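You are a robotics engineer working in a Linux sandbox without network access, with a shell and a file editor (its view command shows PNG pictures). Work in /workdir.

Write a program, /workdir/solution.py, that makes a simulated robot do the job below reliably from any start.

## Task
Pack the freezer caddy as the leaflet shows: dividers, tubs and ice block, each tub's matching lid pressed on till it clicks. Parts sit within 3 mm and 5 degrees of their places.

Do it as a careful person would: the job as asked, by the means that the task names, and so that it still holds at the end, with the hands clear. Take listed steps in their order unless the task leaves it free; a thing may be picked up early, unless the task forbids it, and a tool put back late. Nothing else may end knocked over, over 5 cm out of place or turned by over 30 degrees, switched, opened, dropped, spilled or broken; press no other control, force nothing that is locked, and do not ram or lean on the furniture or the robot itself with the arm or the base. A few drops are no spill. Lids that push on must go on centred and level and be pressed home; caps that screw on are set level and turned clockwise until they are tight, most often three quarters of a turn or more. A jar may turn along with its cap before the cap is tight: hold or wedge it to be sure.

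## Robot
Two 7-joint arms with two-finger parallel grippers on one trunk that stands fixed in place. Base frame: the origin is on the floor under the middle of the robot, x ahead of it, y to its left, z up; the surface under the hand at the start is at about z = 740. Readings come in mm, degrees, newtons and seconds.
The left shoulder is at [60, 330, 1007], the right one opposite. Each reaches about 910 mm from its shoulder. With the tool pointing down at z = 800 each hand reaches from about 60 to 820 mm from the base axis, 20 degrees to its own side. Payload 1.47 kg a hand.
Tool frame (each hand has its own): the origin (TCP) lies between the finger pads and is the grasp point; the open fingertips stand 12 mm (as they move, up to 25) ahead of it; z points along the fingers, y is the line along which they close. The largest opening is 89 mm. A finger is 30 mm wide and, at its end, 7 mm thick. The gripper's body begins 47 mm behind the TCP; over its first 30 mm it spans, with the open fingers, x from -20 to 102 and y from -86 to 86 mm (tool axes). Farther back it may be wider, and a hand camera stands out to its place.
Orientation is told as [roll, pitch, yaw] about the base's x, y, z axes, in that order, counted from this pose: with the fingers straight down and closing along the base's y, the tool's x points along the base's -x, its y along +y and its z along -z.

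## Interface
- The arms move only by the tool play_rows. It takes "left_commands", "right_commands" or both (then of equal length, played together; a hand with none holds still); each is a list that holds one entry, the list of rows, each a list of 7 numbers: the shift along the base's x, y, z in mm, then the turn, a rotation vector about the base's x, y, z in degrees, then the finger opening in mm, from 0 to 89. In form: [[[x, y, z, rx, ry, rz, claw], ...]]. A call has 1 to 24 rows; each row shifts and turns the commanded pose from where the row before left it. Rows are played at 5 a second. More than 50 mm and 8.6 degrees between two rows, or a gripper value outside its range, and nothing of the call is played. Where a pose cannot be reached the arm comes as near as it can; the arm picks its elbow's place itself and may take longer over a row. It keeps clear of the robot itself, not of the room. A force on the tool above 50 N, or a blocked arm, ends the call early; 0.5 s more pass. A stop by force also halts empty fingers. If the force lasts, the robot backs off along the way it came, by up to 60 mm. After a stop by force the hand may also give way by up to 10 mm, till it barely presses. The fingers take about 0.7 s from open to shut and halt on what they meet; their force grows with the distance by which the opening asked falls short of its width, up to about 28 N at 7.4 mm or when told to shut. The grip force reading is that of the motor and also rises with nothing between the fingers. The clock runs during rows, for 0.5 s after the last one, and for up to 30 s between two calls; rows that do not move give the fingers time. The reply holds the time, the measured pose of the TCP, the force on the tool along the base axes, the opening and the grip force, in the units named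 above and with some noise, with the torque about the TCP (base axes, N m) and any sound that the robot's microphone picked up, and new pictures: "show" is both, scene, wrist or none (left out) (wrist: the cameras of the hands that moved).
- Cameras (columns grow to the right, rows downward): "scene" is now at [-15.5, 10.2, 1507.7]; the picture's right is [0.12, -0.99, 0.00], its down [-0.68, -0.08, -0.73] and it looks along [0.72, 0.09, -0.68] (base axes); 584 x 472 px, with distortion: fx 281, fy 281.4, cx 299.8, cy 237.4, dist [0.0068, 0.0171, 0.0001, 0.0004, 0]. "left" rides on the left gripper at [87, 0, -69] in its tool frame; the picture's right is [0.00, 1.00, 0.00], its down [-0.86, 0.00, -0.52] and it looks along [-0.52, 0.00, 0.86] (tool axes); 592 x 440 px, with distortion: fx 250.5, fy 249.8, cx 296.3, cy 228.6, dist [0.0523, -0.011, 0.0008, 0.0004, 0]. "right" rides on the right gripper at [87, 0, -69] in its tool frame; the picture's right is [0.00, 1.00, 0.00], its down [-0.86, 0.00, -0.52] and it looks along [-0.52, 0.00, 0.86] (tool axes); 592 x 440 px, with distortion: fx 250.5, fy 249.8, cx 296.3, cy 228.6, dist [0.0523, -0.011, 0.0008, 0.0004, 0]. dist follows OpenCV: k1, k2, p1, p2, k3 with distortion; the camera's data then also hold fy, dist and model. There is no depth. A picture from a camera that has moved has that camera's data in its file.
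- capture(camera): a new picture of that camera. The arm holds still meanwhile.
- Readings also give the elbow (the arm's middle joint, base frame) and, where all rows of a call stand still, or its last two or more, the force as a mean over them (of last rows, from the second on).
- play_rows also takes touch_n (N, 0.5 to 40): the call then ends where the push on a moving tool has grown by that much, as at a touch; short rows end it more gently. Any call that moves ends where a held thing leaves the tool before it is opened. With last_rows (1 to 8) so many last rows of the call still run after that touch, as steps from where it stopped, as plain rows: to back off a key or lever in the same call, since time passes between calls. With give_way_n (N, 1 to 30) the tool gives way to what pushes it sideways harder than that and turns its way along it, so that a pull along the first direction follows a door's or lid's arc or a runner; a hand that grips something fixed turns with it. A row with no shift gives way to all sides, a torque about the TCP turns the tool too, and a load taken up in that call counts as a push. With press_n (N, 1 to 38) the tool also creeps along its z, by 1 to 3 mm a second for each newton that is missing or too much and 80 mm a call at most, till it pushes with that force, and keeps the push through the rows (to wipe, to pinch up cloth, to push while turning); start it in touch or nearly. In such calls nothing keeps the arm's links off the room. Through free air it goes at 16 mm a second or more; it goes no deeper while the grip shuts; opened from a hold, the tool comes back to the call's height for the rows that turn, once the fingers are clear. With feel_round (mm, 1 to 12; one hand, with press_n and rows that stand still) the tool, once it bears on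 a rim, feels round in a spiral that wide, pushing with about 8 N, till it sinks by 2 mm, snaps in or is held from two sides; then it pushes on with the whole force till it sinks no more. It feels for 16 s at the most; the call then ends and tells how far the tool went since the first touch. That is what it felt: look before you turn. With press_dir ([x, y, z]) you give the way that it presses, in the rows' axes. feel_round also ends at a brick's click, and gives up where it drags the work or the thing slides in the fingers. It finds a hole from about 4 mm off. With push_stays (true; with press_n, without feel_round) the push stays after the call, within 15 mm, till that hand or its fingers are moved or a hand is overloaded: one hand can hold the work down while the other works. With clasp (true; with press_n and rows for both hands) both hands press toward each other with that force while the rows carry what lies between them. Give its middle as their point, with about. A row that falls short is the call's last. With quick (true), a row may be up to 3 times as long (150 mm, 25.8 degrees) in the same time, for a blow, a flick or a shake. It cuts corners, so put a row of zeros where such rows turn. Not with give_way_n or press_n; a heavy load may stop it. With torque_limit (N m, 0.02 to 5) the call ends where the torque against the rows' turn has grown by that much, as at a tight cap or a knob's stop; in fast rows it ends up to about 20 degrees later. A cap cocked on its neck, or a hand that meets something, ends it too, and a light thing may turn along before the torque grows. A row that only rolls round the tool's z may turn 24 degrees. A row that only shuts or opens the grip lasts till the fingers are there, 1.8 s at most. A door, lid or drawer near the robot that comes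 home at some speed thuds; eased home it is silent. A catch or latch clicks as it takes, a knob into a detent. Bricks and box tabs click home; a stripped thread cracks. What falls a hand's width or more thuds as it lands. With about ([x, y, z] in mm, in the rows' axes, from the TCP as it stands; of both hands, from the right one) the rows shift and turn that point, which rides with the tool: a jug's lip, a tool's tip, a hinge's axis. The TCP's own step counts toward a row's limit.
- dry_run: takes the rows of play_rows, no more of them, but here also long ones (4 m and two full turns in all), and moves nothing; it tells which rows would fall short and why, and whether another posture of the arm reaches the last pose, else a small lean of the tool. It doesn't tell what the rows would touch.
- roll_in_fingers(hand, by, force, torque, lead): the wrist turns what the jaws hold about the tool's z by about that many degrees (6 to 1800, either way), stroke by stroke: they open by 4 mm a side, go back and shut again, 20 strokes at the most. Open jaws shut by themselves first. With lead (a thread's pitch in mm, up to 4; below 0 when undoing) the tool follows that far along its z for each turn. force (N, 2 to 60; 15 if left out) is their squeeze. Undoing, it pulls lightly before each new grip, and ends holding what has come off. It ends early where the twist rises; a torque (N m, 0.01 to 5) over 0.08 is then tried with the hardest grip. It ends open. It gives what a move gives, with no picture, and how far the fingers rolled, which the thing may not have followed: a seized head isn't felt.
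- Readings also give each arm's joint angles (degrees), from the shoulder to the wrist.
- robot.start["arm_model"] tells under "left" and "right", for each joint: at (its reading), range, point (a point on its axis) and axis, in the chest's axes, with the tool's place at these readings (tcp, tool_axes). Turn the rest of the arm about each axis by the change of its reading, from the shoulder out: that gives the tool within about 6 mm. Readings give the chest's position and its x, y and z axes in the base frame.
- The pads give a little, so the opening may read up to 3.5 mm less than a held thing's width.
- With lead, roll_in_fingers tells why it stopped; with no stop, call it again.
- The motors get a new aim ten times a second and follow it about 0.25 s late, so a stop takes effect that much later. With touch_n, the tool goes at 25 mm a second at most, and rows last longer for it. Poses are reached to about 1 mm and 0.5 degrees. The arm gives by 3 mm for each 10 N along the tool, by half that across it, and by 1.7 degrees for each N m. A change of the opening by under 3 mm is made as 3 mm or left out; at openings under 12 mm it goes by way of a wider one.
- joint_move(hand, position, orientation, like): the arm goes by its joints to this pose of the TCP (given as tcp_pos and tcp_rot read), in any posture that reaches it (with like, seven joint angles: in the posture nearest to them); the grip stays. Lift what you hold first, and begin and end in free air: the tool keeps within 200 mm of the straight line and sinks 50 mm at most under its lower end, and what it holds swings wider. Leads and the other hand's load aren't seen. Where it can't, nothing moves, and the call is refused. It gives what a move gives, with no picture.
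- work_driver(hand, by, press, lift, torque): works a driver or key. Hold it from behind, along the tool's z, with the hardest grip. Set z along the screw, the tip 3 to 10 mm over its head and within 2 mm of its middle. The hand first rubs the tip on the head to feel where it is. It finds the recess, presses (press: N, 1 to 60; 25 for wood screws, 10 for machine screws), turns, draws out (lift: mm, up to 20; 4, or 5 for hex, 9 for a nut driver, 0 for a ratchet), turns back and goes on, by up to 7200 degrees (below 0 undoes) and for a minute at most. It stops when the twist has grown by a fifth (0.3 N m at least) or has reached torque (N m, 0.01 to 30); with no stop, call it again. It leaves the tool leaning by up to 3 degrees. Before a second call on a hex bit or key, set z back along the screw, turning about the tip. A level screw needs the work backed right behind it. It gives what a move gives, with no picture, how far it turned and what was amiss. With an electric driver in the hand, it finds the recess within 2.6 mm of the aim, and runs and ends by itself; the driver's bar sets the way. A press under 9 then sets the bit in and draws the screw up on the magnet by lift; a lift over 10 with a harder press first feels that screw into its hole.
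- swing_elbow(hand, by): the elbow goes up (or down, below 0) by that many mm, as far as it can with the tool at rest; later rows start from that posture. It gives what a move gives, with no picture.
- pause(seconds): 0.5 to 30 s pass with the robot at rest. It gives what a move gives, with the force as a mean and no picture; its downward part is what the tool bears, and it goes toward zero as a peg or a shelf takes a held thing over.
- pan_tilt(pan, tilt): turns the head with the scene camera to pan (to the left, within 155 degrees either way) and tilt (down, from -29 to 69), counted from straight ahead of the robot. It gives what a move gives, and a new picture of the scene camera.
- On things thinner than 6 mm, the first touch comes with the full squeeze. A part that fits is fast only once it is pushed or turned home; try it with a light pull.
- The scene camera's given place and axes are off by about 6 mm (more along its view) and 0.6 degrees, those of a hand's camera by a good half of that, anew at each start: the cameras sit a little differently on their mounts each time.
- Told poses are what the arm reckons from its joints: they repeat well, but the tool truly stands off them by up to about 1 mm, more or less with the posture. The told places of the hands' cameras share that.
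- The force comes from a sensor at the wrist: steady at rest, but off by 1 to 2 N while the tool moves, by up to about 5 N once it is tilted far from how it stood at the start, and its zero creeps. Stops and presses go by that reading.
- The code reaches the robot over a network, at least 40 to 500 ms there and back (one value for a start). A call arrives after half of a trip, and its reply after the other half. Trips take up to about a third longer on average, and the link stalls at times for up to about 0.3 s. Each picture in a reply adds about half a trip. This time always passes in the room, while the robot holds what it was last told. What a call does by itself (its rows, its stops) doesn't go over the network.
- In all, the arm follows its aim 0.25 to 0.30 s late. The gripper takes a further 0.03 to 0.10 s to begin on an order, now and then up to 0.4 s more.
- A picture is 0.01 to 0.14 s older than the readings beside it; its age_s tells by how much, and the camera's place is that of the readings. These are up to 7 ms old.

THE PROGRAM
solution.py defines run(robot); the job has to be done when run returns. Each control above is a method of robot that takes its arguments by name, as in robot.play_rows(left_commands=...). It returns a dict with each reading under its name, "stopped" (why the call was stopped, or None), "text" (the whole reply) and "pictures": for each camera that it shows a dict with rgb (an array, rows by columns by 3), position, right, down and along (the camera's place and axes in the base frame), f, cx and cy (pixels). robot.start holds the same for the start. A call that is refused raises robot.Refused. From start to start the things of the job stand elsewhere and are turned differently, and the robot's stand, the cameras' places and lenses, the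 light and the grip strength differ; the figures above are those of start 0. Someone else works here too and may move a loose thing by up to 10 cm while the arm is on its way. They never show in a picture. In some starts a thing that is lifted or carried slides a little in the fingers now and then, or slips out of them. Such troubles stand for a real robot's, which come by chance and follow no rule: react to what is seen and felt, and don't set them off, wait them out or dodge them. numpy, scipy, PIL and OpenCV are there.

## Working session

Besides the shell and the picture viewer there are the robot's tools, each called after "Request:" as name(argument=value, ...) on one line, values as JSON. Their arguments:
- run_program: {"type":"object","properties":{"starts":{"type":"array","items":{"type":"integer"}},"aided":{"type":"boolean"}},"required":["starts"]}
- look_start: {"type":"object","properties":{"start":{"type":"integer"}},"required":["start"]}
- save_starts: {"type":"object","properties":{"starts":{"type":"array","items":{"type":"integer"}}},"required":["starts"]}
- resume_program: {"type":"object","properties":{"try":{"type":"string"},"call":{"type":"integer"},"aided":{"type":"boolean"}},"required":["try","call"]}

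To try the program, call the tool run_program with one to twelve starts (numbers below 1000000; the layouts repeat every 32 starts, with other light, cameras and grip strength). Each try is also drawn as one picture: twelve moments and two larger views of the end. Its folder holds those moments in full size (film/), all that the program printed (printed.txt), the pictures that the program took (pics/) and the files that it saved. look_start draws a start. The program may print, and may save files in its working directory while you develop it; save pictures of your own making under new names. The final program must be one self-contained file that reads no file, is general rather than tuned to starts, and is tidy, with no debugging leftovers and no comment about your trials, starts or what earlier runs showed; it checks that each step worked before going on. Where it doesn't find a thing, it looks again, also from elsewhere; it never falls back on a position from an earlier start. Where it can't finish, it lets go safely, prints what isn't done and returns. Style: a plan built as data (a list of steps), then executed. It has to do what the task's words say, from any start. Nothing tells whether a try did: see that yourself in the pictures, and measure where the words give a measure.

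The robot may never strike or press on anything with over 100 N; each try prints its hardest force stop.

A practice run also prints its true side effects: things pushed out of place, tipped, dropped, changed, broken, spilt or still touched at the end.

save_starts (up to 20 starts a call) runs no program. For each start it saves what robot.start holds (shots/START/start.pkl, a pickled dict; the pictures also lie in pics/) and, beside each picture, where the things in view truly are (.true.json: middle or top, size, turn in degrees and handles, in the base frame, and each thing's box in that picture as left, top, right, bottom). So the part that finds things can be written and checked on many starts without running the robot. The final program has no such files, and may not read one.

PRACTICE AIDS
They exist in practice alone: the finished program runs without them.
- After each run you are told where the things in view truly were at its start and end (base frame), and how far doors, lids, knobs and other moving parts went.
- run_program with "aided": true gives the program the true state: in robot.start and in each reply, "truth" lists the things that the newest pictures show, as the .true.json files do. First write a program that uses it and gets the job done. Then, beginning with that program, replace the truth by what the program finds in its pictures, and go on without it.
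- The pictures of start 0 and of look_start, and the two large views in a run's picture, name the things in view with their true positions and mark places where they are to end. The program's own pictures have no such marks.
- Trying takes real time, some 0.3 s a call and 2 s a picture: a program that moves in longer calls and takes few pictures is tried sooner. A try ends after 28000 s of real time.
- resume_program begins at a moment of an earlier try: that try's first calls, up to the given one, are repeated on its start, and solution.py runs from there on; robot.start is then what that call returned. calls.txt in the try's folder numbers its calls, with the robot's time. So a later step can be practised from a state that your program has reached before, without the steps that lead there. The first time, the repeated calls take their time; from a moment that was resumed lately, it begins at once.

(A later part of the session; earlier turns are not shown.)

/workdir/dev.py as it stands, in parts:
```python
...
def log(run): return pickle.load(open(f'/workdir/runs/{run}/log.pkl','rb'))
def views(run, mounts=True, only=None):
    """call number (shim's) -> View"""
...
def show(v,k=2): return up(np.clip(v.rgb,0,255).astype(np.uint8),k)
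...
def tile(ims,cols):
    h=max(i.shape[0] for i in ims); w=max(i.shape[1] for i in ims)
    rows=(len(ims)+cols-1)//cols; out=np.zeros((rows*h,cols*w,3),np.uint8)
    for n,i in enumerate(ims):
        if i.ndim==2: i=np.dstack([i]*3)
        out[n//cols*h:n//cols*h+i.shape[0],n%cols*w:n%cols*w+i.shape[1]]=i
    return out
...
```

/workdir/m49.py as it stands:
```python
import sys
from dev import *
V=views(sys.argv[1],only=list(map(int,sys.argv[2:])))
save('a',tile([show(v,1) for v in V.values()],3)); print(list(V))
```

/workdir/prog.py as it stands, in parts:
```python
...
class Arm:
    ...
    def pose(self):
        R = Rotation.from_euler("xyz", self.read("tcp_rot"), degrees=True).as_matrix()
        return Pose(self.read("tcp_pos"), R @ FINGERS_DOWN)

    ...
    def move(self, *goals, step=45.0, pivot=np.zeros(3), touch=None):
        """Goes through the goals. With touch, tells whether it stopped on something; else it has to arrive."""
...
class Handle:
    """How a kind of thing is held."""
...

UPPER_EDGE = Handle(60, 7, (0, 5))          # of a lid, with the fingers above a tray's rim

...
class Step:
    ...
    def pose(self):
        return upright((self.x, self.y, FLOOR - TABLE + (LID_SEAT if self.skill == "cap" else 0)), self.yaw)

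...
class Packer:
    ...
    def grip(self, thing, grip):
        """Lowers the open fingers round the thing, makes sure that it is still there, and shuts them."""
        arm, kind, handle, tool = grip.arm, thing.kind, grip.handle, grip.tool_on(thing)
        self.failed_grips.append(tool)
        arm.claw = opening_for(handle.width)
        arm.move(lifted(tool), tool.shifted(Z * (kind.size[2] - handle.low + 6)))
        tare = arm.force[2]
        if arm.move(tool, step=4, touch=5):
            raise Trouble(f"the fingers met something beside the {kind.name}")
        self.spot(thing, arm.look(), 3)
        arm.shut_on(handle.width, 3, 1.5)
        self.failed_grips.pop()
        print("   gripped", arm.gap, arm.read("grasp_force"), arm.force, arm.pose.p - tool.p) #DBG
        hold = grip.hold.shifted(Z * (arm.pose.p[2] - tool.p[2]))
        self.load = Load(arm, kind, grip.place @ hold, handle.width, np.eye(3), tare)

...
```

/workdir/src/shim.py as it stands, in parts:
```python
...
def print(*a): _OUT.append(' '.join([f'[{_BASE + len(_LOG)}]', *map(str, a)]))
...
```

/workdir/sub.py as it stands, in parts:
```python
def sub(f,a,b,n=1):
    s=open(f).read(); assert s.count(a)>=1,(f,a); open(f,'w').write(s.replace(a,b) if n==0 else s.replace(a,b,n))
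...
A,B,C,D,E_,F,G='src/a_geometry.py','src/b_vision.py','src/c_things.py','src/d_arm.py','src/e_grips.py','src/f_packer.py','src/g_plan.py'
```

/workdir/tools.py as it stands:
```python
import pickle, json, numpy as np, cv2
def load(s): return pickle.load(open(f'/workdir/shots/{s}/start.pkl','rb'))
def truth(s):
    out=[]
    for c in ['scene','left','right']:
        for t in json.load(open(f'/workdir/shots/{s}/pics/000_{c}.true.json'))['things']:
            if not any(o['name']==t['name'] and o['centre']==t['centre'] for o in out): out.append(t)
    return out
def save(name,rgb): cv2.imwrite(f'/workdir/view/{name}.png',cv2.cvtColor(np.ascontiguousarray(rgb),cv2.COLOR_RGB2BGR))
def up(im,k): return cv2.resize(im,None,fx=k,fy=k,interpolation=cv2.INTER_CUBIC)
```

View /workdir/view/a.png

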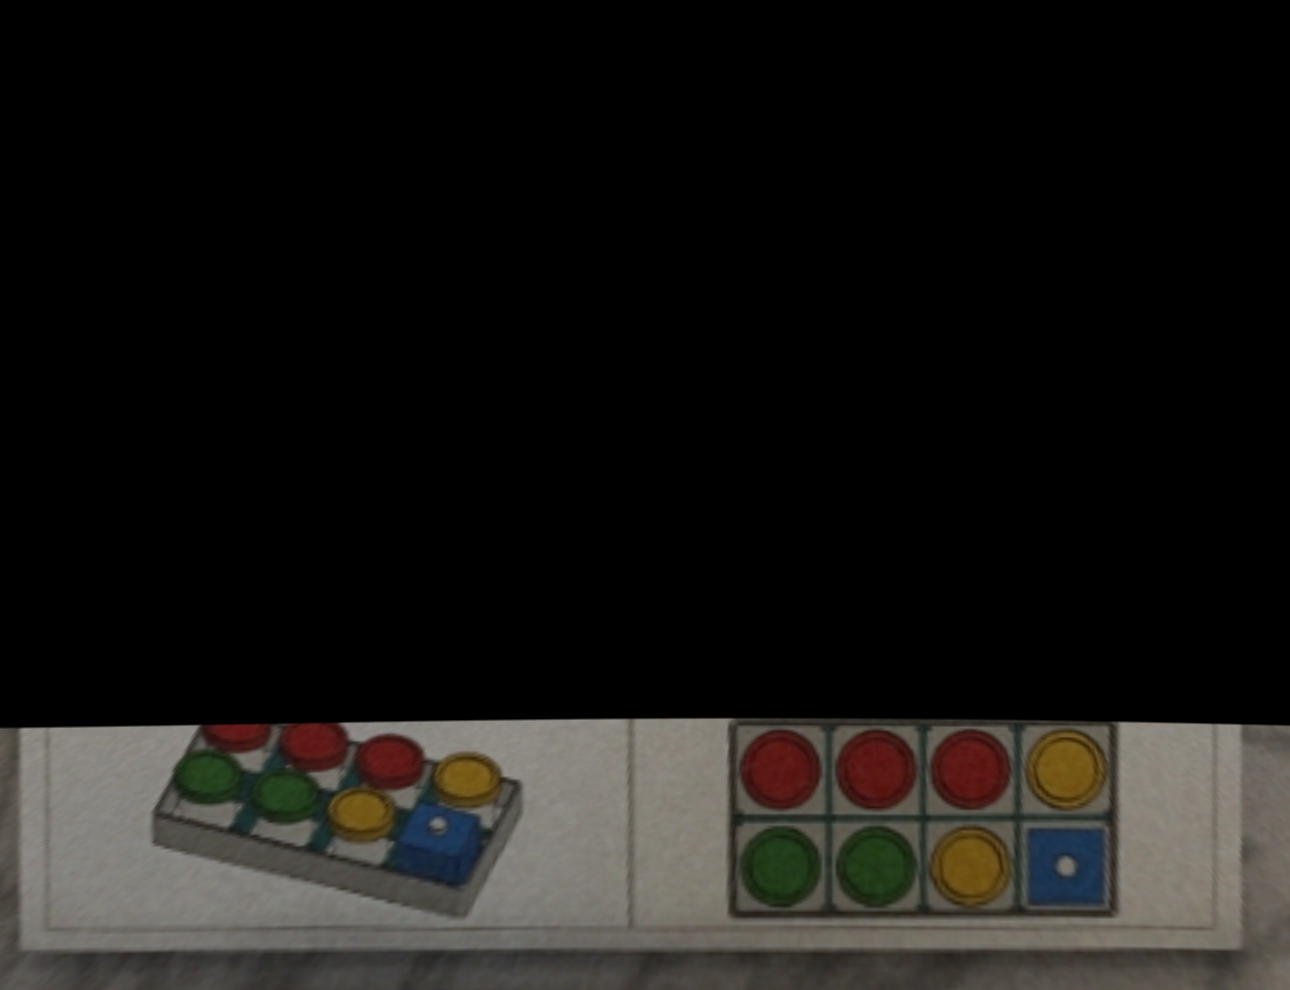

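```bash
cd /workdir && cat sub.py; grep -n -A7 "CLEARING" runs/032*/out.txt | grep -v "^--" | cut -c6-170 | grep -v "sighting\|tray\|elbow" | head -60; python3 m49.py 032_start51 359 362
```

```text
def sub(f,a,b,n=1):
    s=open(f).read(); assert s.count(a)>=1,(f,a); open(f,'w').write(s.replace(a,b) if n==0 else s.replace(a,b,n))
W,N='src/c_ways.py','src/e_pinches.py'
A,B,C,D,E_,F,G='src/a_geometry.py','src/b_vision.py','src/c_things.py','src/d_arm.py','src/e_grips.py','src/f_packer.py','src/g_plan.py'
032_start121/out.txt:130:[267]    CLEARING [-20.78 -12.     0.  ]
032_start121/out.txt-131-[267]    take right cost 0.1 at [ 721.03 -301.57  744.  ] tilt [0. 0. 0.] 165.0
032_start121/out.txt-132-[269]    spot [ 0.14 -0.   -0.54  0.  ] 1.0 69
032_start121/out.txt-133-[272]    spot [ 0.41 -0.16 -0.22  0.  ] 0.83 54
032_start121/out.txt-134-[273]    gripped 58.5 26.7 [-0.2  0.2  1.1] [ 0.47 -0.32  0.22]
032_start121/out.txt-135-[278]    take right cost 2.2 at [ 700.76 -313.3   744.  ] tilt [ 0. 25.  0.] 130.0
032_start121/out.txt-136-[280]    spot [ 0.02  1.02 -0.62  0.  ] 1.0 71
032_start121/out.txt-137-[283]    spot [-0.   -0.21 -0.75  0.  ] 0.97 65
032_start121/out.txt:149:[305]    CLEARING [12.   20.78  0.  ]
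032_start121/out.txt-150-[305]    take right cost 0.0 at [ 492.28 -487.12  744.  ] tilt [0. 0. 0.] 160.0
032_start121/out.txt-151-[307]    spot [ 0.06 -0.4  -0.01  0.  ] 1.0 69
032_start121/out.txt-152-[310]    spot [-0.06 -0.49  0.    0.  ] 0.92 59
032_start121/out.txt-153-[311]    gripped 59.2 28.1 [0.2 0.5 1.1] [0.33 0.16 0.42]
032_start121/out.txt-154-[316]    take right cost 1.5 at [ 505.16 -466.34  744.  ] tilt [ 0. 10.  0.] -140.0
032_start121/out.txt-155-[318]    spot [1.4  0.18 0.12 0.  ] 1.0 64
032_start121/out.txt-156-[321]    spot [ 0.42 -0.77  0.04  0.  ] 0.92 59
032_start51/out.txt:185:[356]    CLEARING [-20.78 -12.     0.  ]
032_start51/out.txt-186-[356]    take right cost 0.3 at [ 754.89 -229.37  744.  ] tilt [0. 5. 0.] -169.99999999999997
032_start51/out.txt-187-[358]    spot [-0.96 -0.85 -0.54  0.  ] 1.0 64
032_start51/out.txt-188-[361]    spot [ 0.51 -0.26 -0.35  0.  ] 0.85 55
032_start51/out.txt-189-[363] Trouble with the red lid at 35, 35 mm from the caddy's middle: the right fingers shut to 48 mm instead of 60 mm
032_start51/out.txt:302:[549]    CLEARING [ 20.78 -12.     0.  ]
032_start51/out.txt-303-[549]    take right cost 0.0 at [ 533.24 -222.05  744.  ] tilt [0. 0. 0.] -165.00000000000003
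032_start51/out.txt-304-[551]    spot [ 1.08 -2.64  0.05  0.  ] 1.0 72
032_start51/out.txt-305-[554]    spot [ 0.29 -0.25  0.04  0.  ] 0.95 61
032_start51/out.txt-306-[555]    gripped 59.3 27.7 [-0.1 -0.1  0.6] [-0.57 -0.15  0.02]
032_start51/out.txt-307-[560]    take right cost 0.5 at [ 557.04 -235.12  744.  ] tilt [0. 0. 0.] -135.00000000000003
032_start51/out.txt-308-[562]    spot [ 0.21  0.54 -0.03  0.  ] 1.0 70
032_start51/out.txt-309-[565]    spot [0.48 0.   0.07 0.  ] 0.86 56
032_start64/out.txt:245:[470]    CLEARING [12.   20.78  0.  ]
032_start64/out.txt-246-[470]    take right cost 0.0 at [ 549.59 -357.5   744.  ] tilt [0. 0. 0.] 174.99999999999997
032_start64/out.txt-247-[472]    spot [-0.03 -0.82  0.37  0.  ] 1.0 69
032_start64/out.txt-248-[475]    spot [-0.38  0.14  0.57  0.  ] 0.95 62
032_start64/out.txt-249-[476]    gripped 59.6 28.3 [0.1 0.6 0.9] [-0.42  0.28  0.12]
032_start64/out.txt-250-[481]    take right cost 0.7 at [ 562.   -336.03  744.  ] tilt [0. 0. 0.] 129.99999999999997
032_start64/out.txt-251-[483]    spot [ 0.27 -0.26  0.13  0.  ] 1.0 69
032_start64/out.txt-252-[486]    spot [-0.08  0.41  0.6   0.  ] 0.92 60
032_start83/out.txt:142:[289]    CLEARING [-20.78 -12.     0.  ]
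032_start83/out.txt-143-[289]    take right cost 0.3 at [ 755.74 -229.89  744.  ] tilt [0. 5. 0.] -169.99999999999997
032_start83/out.txt-144-[291]    spot [ 0.42 -0.3   0.17  0.  ] 1.0 72
032_start83/out.txt-145-[294]    spot [ 0.24 -0.19  0.46  0.  ] 0.97 62
032_start83/out.txt-146-[295]    gripped 59.2 28.3 [ 0.   0.  -0.2] [-0.36 -0.27 -0.21]
032_start83/out.txt-147-[300]    take right cost 0.3 at [ 735.78 -241.77  744.  ] tilt [0. 0. 0.] 180.0
032_start83/out.txt-148-[302]    spot [-1.24  0.55 -0.05  0.  ] 1.0 68
032_start83/out.txt-149-[305]    spot [ 0.65 -0.79  0.57  0.  ] 0.97 63
032_start83/out.txt:226:[435]    CLEARING [ 16.97 -16.97   0.  ]
032_start83/out.txt-227-[435]    take right cost 0.0 at [ 534.56 -223.4   744.  ] tilt [0. 0. 0.] -165.00000000000003
032_start83/out.txt-228-[437]    spot [-0.07 -0.81  0.27  0.  ] 0.97 66
032_start83/out.txt-229-[440]    spot [ 0.41 -0.76  0.18  0.  ] 0.92 60
032_start83/out.txt-230-[441]    gripped 59.2 28.3 [0.4 0.3 0.1] [0.13 0.07 0.62]
032_start83/out.txt-231-[446]    take right cost 0.9 at [ 553.1  -240.02  744.  ] tilt [0. 0. 0.] -140.0
032_start83/out.txt-232-[448]    spot [-1.21  0.25  0.05  0.  ] 1.0 68
032_start83/out.txt-233-[451]    spot [ 0.87 -0.66  0.58  0.  ] 0.86 55Traceback (most recent call last):
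  File "/workdir/m49.py", line 4, in <module>
    save('a',tile([show(v,1) for v in V.values()],3)); print(list(V))
             ~~~~^^^^^^^^^^^^^^^^^^^^^^^^^^^^^^^^^^^
  File "/workdir/dev.py", line 37, in tile
    h=max(i.shape[0] for i in ims); w=max(i.shape[1] for i in ims)
ValueError: max() iterable argument is empty
```

```bash
cd /workdir && sed -n 189,215p runs/032_start51/out.txt | cut -c1-170; python3 - <<'E'
from dev import *
L=log('032_start51')
for i in range(358,364):
    n,k,e=L[i]
    print(i+1,n,e.get('right_tcp_pos'),e.get('right_tcp_rot'),e.get('right_ft_force'),e.get('right_finger_gap'),e.get('right_grasp_force'),e.get('stopped'), [l for l in e['text'].splitlines() if 'heard' in l])
V=views('032_start51',only=list(range(358,392)))
print(list(V))
ks=list(V)
save('a',tile([show(V[k],1) for k in (ks[1],ks[-2],ks[-1])],3))
E
```

```text
[363] Trouble with the red lid at 35, 35 mm from the caddy's middle: the right fingers shut to 48 mm instead of 60 mm
[381]    tray [ 642.   -317.29  740.  ] 178.0 57
[381]    tray [656.   334.71 740.  ] 178.0 52
[381]    sighting red lid [ 758. -232.  744.] 0.86
[381]    sighting red lid [ 706. -148.  854.] 0.32
[381]    sighting red lid [ 706. -284.  854.] 0.24
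[390]    sighting red lid [ 758. -228.  754.] 0.79
[390]    sighting red lid [ 750. -304.  854.] 0.13
[390]    sighting red lid [ 762. -156.  854.] 0.11
[390]    silhouette 0.99 0.60 [ 757.17 -229.62  750.17] 177
[390]    outline [-0.27 -0.18 -0.35  1.44 -0.4   0.  ] 0.93 246 4
[390]    marks [ 8.   -1.91]
[390]    level [ 756.86 -229.9   743.74] 0.93 244
[390]    EXAMINED red lid [ 756.86 -229.9   750.  ] 0 True []
[390] survey [522.3  12.7 740. ] -7.625254875179085 9 2 []
[390]    rescue costs [19.91 19.91 19.96 19.96 20.01 20.01 20.06]
[390]    RESCUE red lid right [-0.   -0.   25.88] 60 1.2 [0. 0. 0.] -150.00503147097683
[394]    pinched right 60 59.7 [0.  0.9 4.1] [ 1.26  0.49 -1.12]
[395]    weighs 0.5
[397]    elbow right [-18.1, -258.0, 1284.8] [12.1, -310.2, 1300.1] [0.2 0.4 0.4] None
[399]    put down [ 360. -120.  740.] [0.9 0.3 0.1] [-0.2 -0.3  0.9]
[410]    sighting red lid [ 360. -120.  744.] 0.78
[410]    sighting red lid [ 436. -112.  854.] 0.14
[410]    sighting red lid [356. -44. 854.] 0.14
[410]    silhouette 0.88 0.47 [ 360.06 -119.78  744.74] 10
[410]    outline [ 0.29  0.26  0.86  1.26 -0.25  0.  ] 1.00 262 4
[410]    marks [ 8.   -1.34]
359 play_rows [755.2, -230.9, 783.6] [-0.2, 4.9, -170.2] [-0.1, 0.3, 0.1] 71.6 0.1 None []
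360 play_rows [754.8, -230.8, 773.1] [-0.2, 4.9, -170.2] [0.0, 0.2, 0.2] 71.6 0.1 None []
361 capture None None None None None None []
362 play_rows [756.5, -230.0, 779.2] [0.3, 5.1, -170.2] [0.0, 0.7, 6.4] 48.1 0.2 None []
363 play_rows [756.2, -230.1, 779.4] [0.2, 5.0, -170.2] [-0.2, 0.2, -0.1] 71.6 0.1 None []
364 play_rows [369.2, -380.0, 999.1] [0.3, -0.1, -135.1] [-0.1, 0.3, 0.1] 71.6 0.1 None []
[358, 361, 366, 368, 370, 372, 375, 377, 379, 381, 384, 386, 388, 390]
```

View /workdir/view/a.png

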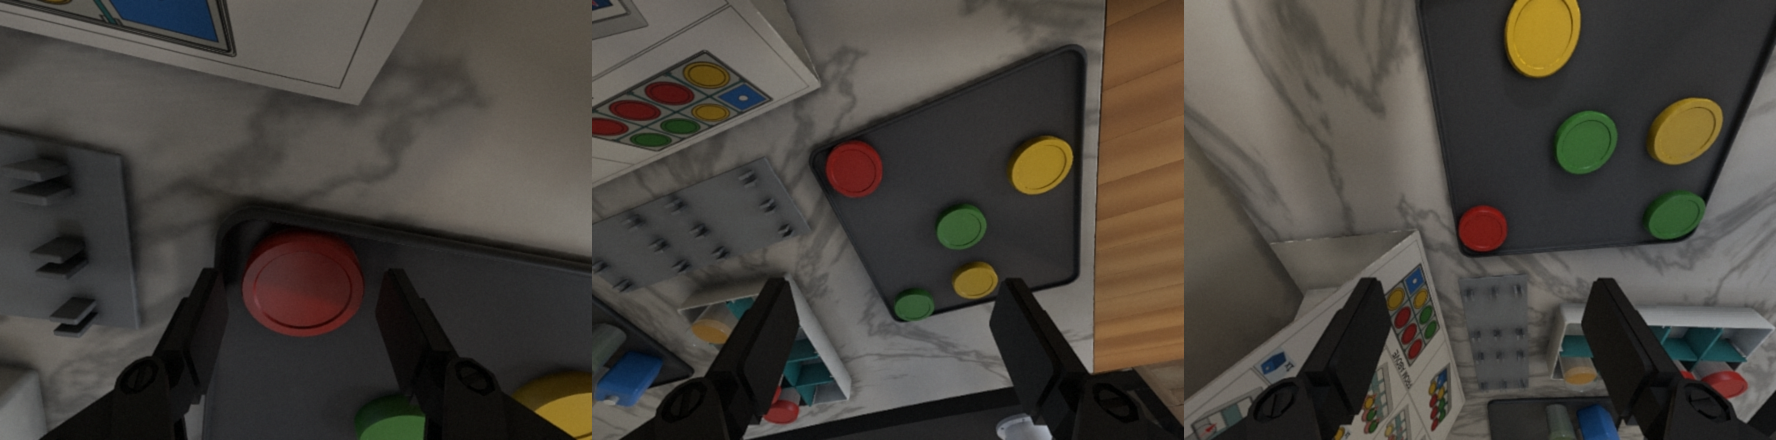

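```bash
cd /workdir && python3 - <<'E'
from sub import *
sub(E_,"UPPER_EDGE = Handle(60, 7, (0, 5))          # of a lid, with the fingers above a tray's rim","UPPER_EDGE = Handle(60, 6, (0, 5))          # of a lid, with the fingertips level with a tray's rim")
sub(F,"        if arm.move(tool, step=4, touch=5):\n","        if arm.move(tool, step=4, touch=5) and arm.pose.p[2] > tool.p[2] + 1:\n")
E
cat exp12.py; grep STEP runs/032_start51/out.txt | sed -n '11,12p;18p'; grep STEP runs/032_start121/out.txt | sed -n '9,10p'; cat build.py
```

```text
_do9 = Packer.do
_n9 = []
def _do92(self, step):
    _n9.append(step)
    if len(_n9) > 1: raise Trouble("enough")
    return _do9(self, step)
Packer.do = _do92
[356] STEP 10 the red lid at 35, 35 mm from the caddy's middle
[437] STEP 11 the yellow lid at 105, 35 mm from the caddy's middle
[586] STEP 17 the yellow lid at 35, -35 mm from the caddy's middle
[238] STEP 8 the red lid at -105, 35 mm from the caddy's middle
[267] STEP 9 the red lid at -35, 35 mm from the caddy's middle
import sys,glob,pickle,base64
parts=sorted(glob.glob('/workdir/src/[a-z]_*.py'))
extra=[a for a in sys.argv[1:] if a.endswith('.py')]
src=''.join(open(p).read() for p in parts)
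open('/workdir/prog.py','w').write(src)
if 'final' in sys.argv: src=''.join(l for l in src.splitlines(True) if '#DBG' not in l)
for e in extra: src+='\n\n'+open(e).read()
if 'final' not in sys.argv:
    shim=open('/workdir/src/shim.py').read()
    for a in sys.argv[1:]:
        if ':' in a:
            run,call=a.split(':'); S=pickle.load(open(f'/workdir/runs/{run}/states.pkl','rb')); k=max(k for k in S if k<=int(call)); st=S[k]
            if 1:
                import prog as P; t=[t for t in S[min(k for k in S if k>0)]['loose'] if t[0]=='long divider'][0]
                st['posts']=[(q.kind.name,q.kind.size,0,0,q.pose.p,q.pose.R) for q in P.rack_under(P.Pose(t[4],t[5]))]
            if k!=int(call): st['arms']=[(m,w,None,None,c) for m,w,_,_,c in st['arms']]
            shim=shim.replace('None #RESUME',repr((int(call),base64.b64encode(pickle.dumps(st)),k!=int(call))))
    src+=shim
open('/workdir/solution.py','w').write(src)
compile(src,'solution.py','exec'); print(len(src.split('\n')),'lines')
```

```bash
cd /workdir && python3 build.py exp12.py 032_start51:356
```

```text
1988 lines
```

Request:
resume_program(try="032_start51", call=356)

```text
start 51: the program ran to its end; ended at 717 s after 39 calls; force stops 0; side effects: none; picture: runs/034_start51/film.png
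truly, at the start (base frame, mm): freezer caddy middle [523.0, 11.0, 758.0], turned 173.0 degrees; long divider middle [791.0, 4.0, 762.0], turned -92.0 degrees; short divider middle [721.0, 84.0, 762.0], turned -92.0 degrees; short divider middle [716.0, -72.0, 762.0], turned -92.0 degrees; short divider middle [752.0, -73.0, 762.0], turned -92.0 degrees; frozen tomato tub middle [696.0, 346.0, 772.0], turned -120.0 degrees; frozen tomato tub middle [567.0, 429.0, 772.0], turned -92.0 degrees; frozen tomato tub middle [746.0, 240.0, 772.0], turned -92.0 degrees; frozen broth tub middle [579.0, 349.0, 772.0], turned 70.0 degrees; frozen spinach tub middle [653.0, 243.0, 772.0], turned -92.0 degrees; frozen spinach tub middle [753.0, 422.0, 772.0], turned -92.0 degrees; frozen broth tub middle [678.0, 441.0, 772.0], turned -33.0 degrees; ice block middle [576.0, 256.0, 776.0], turned -55.0 degrees; tub lid middle [549.0, -408.0, 750.0], turned -91.0 degrees; tub lid middle [645.0, -228.0, 750.0], turned -91.0 degrees; tub lid middle [755.0, -230.0, 750.0], turned -62.0 degrees
truly, at the end (base frame, mm): freezer caddy middle [524.0, 13.0, 758.0], turned 172.0 degrees; long divider middle [523.0, 13.0, 762.0], turned 172.0 degrees; short divider middle [524.0, 13.0, 762.0], turned -98.0 degrees; short divider middle [454.0, 23.0, 762.0], turned -98.0 degrees; short divider middle [593.0, 4.0, 762.0], turned 82.0 degrees; frozen tomato tub middle [494.0, 53.0, 772.0], turned -153.0 degrees; frozen tomato tub middle [423.0, 61.0, 772.0], turned -149.0 degrees; frozen tomato tub middle [563.0, 41.0, 772.0], turned -130.0 degrees; frozen broth tub middle [579.0, 349.0, 772.0], turned 70.0 degrees; frozen spinach tub middle [653.0, 244.0, 772.0], turned -92.0 degrees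; frozen spinach tub middle [753.0, 422.0, 772.0], turned -92.0 degrees; frozen broth tub middle [633.0, 33.0, 772.0], turned -84.0 degrees; ice block middle [576.0, 256.0, 776.0], turned -55.0 degrees; tub lid middle [494.0, 53.0, 799.0], turned -148.0 degrees; tub lid middle [423.0, 61.0, 798.0], turned -132.0 degrees; tub lid middle [562.0, 41.0, 798.0], turned 16.0 degrees
0 troubles; [394] Stopped: enough
```

```bash
cd /workdir && python3 build.py
```

```text
1979 lines
```

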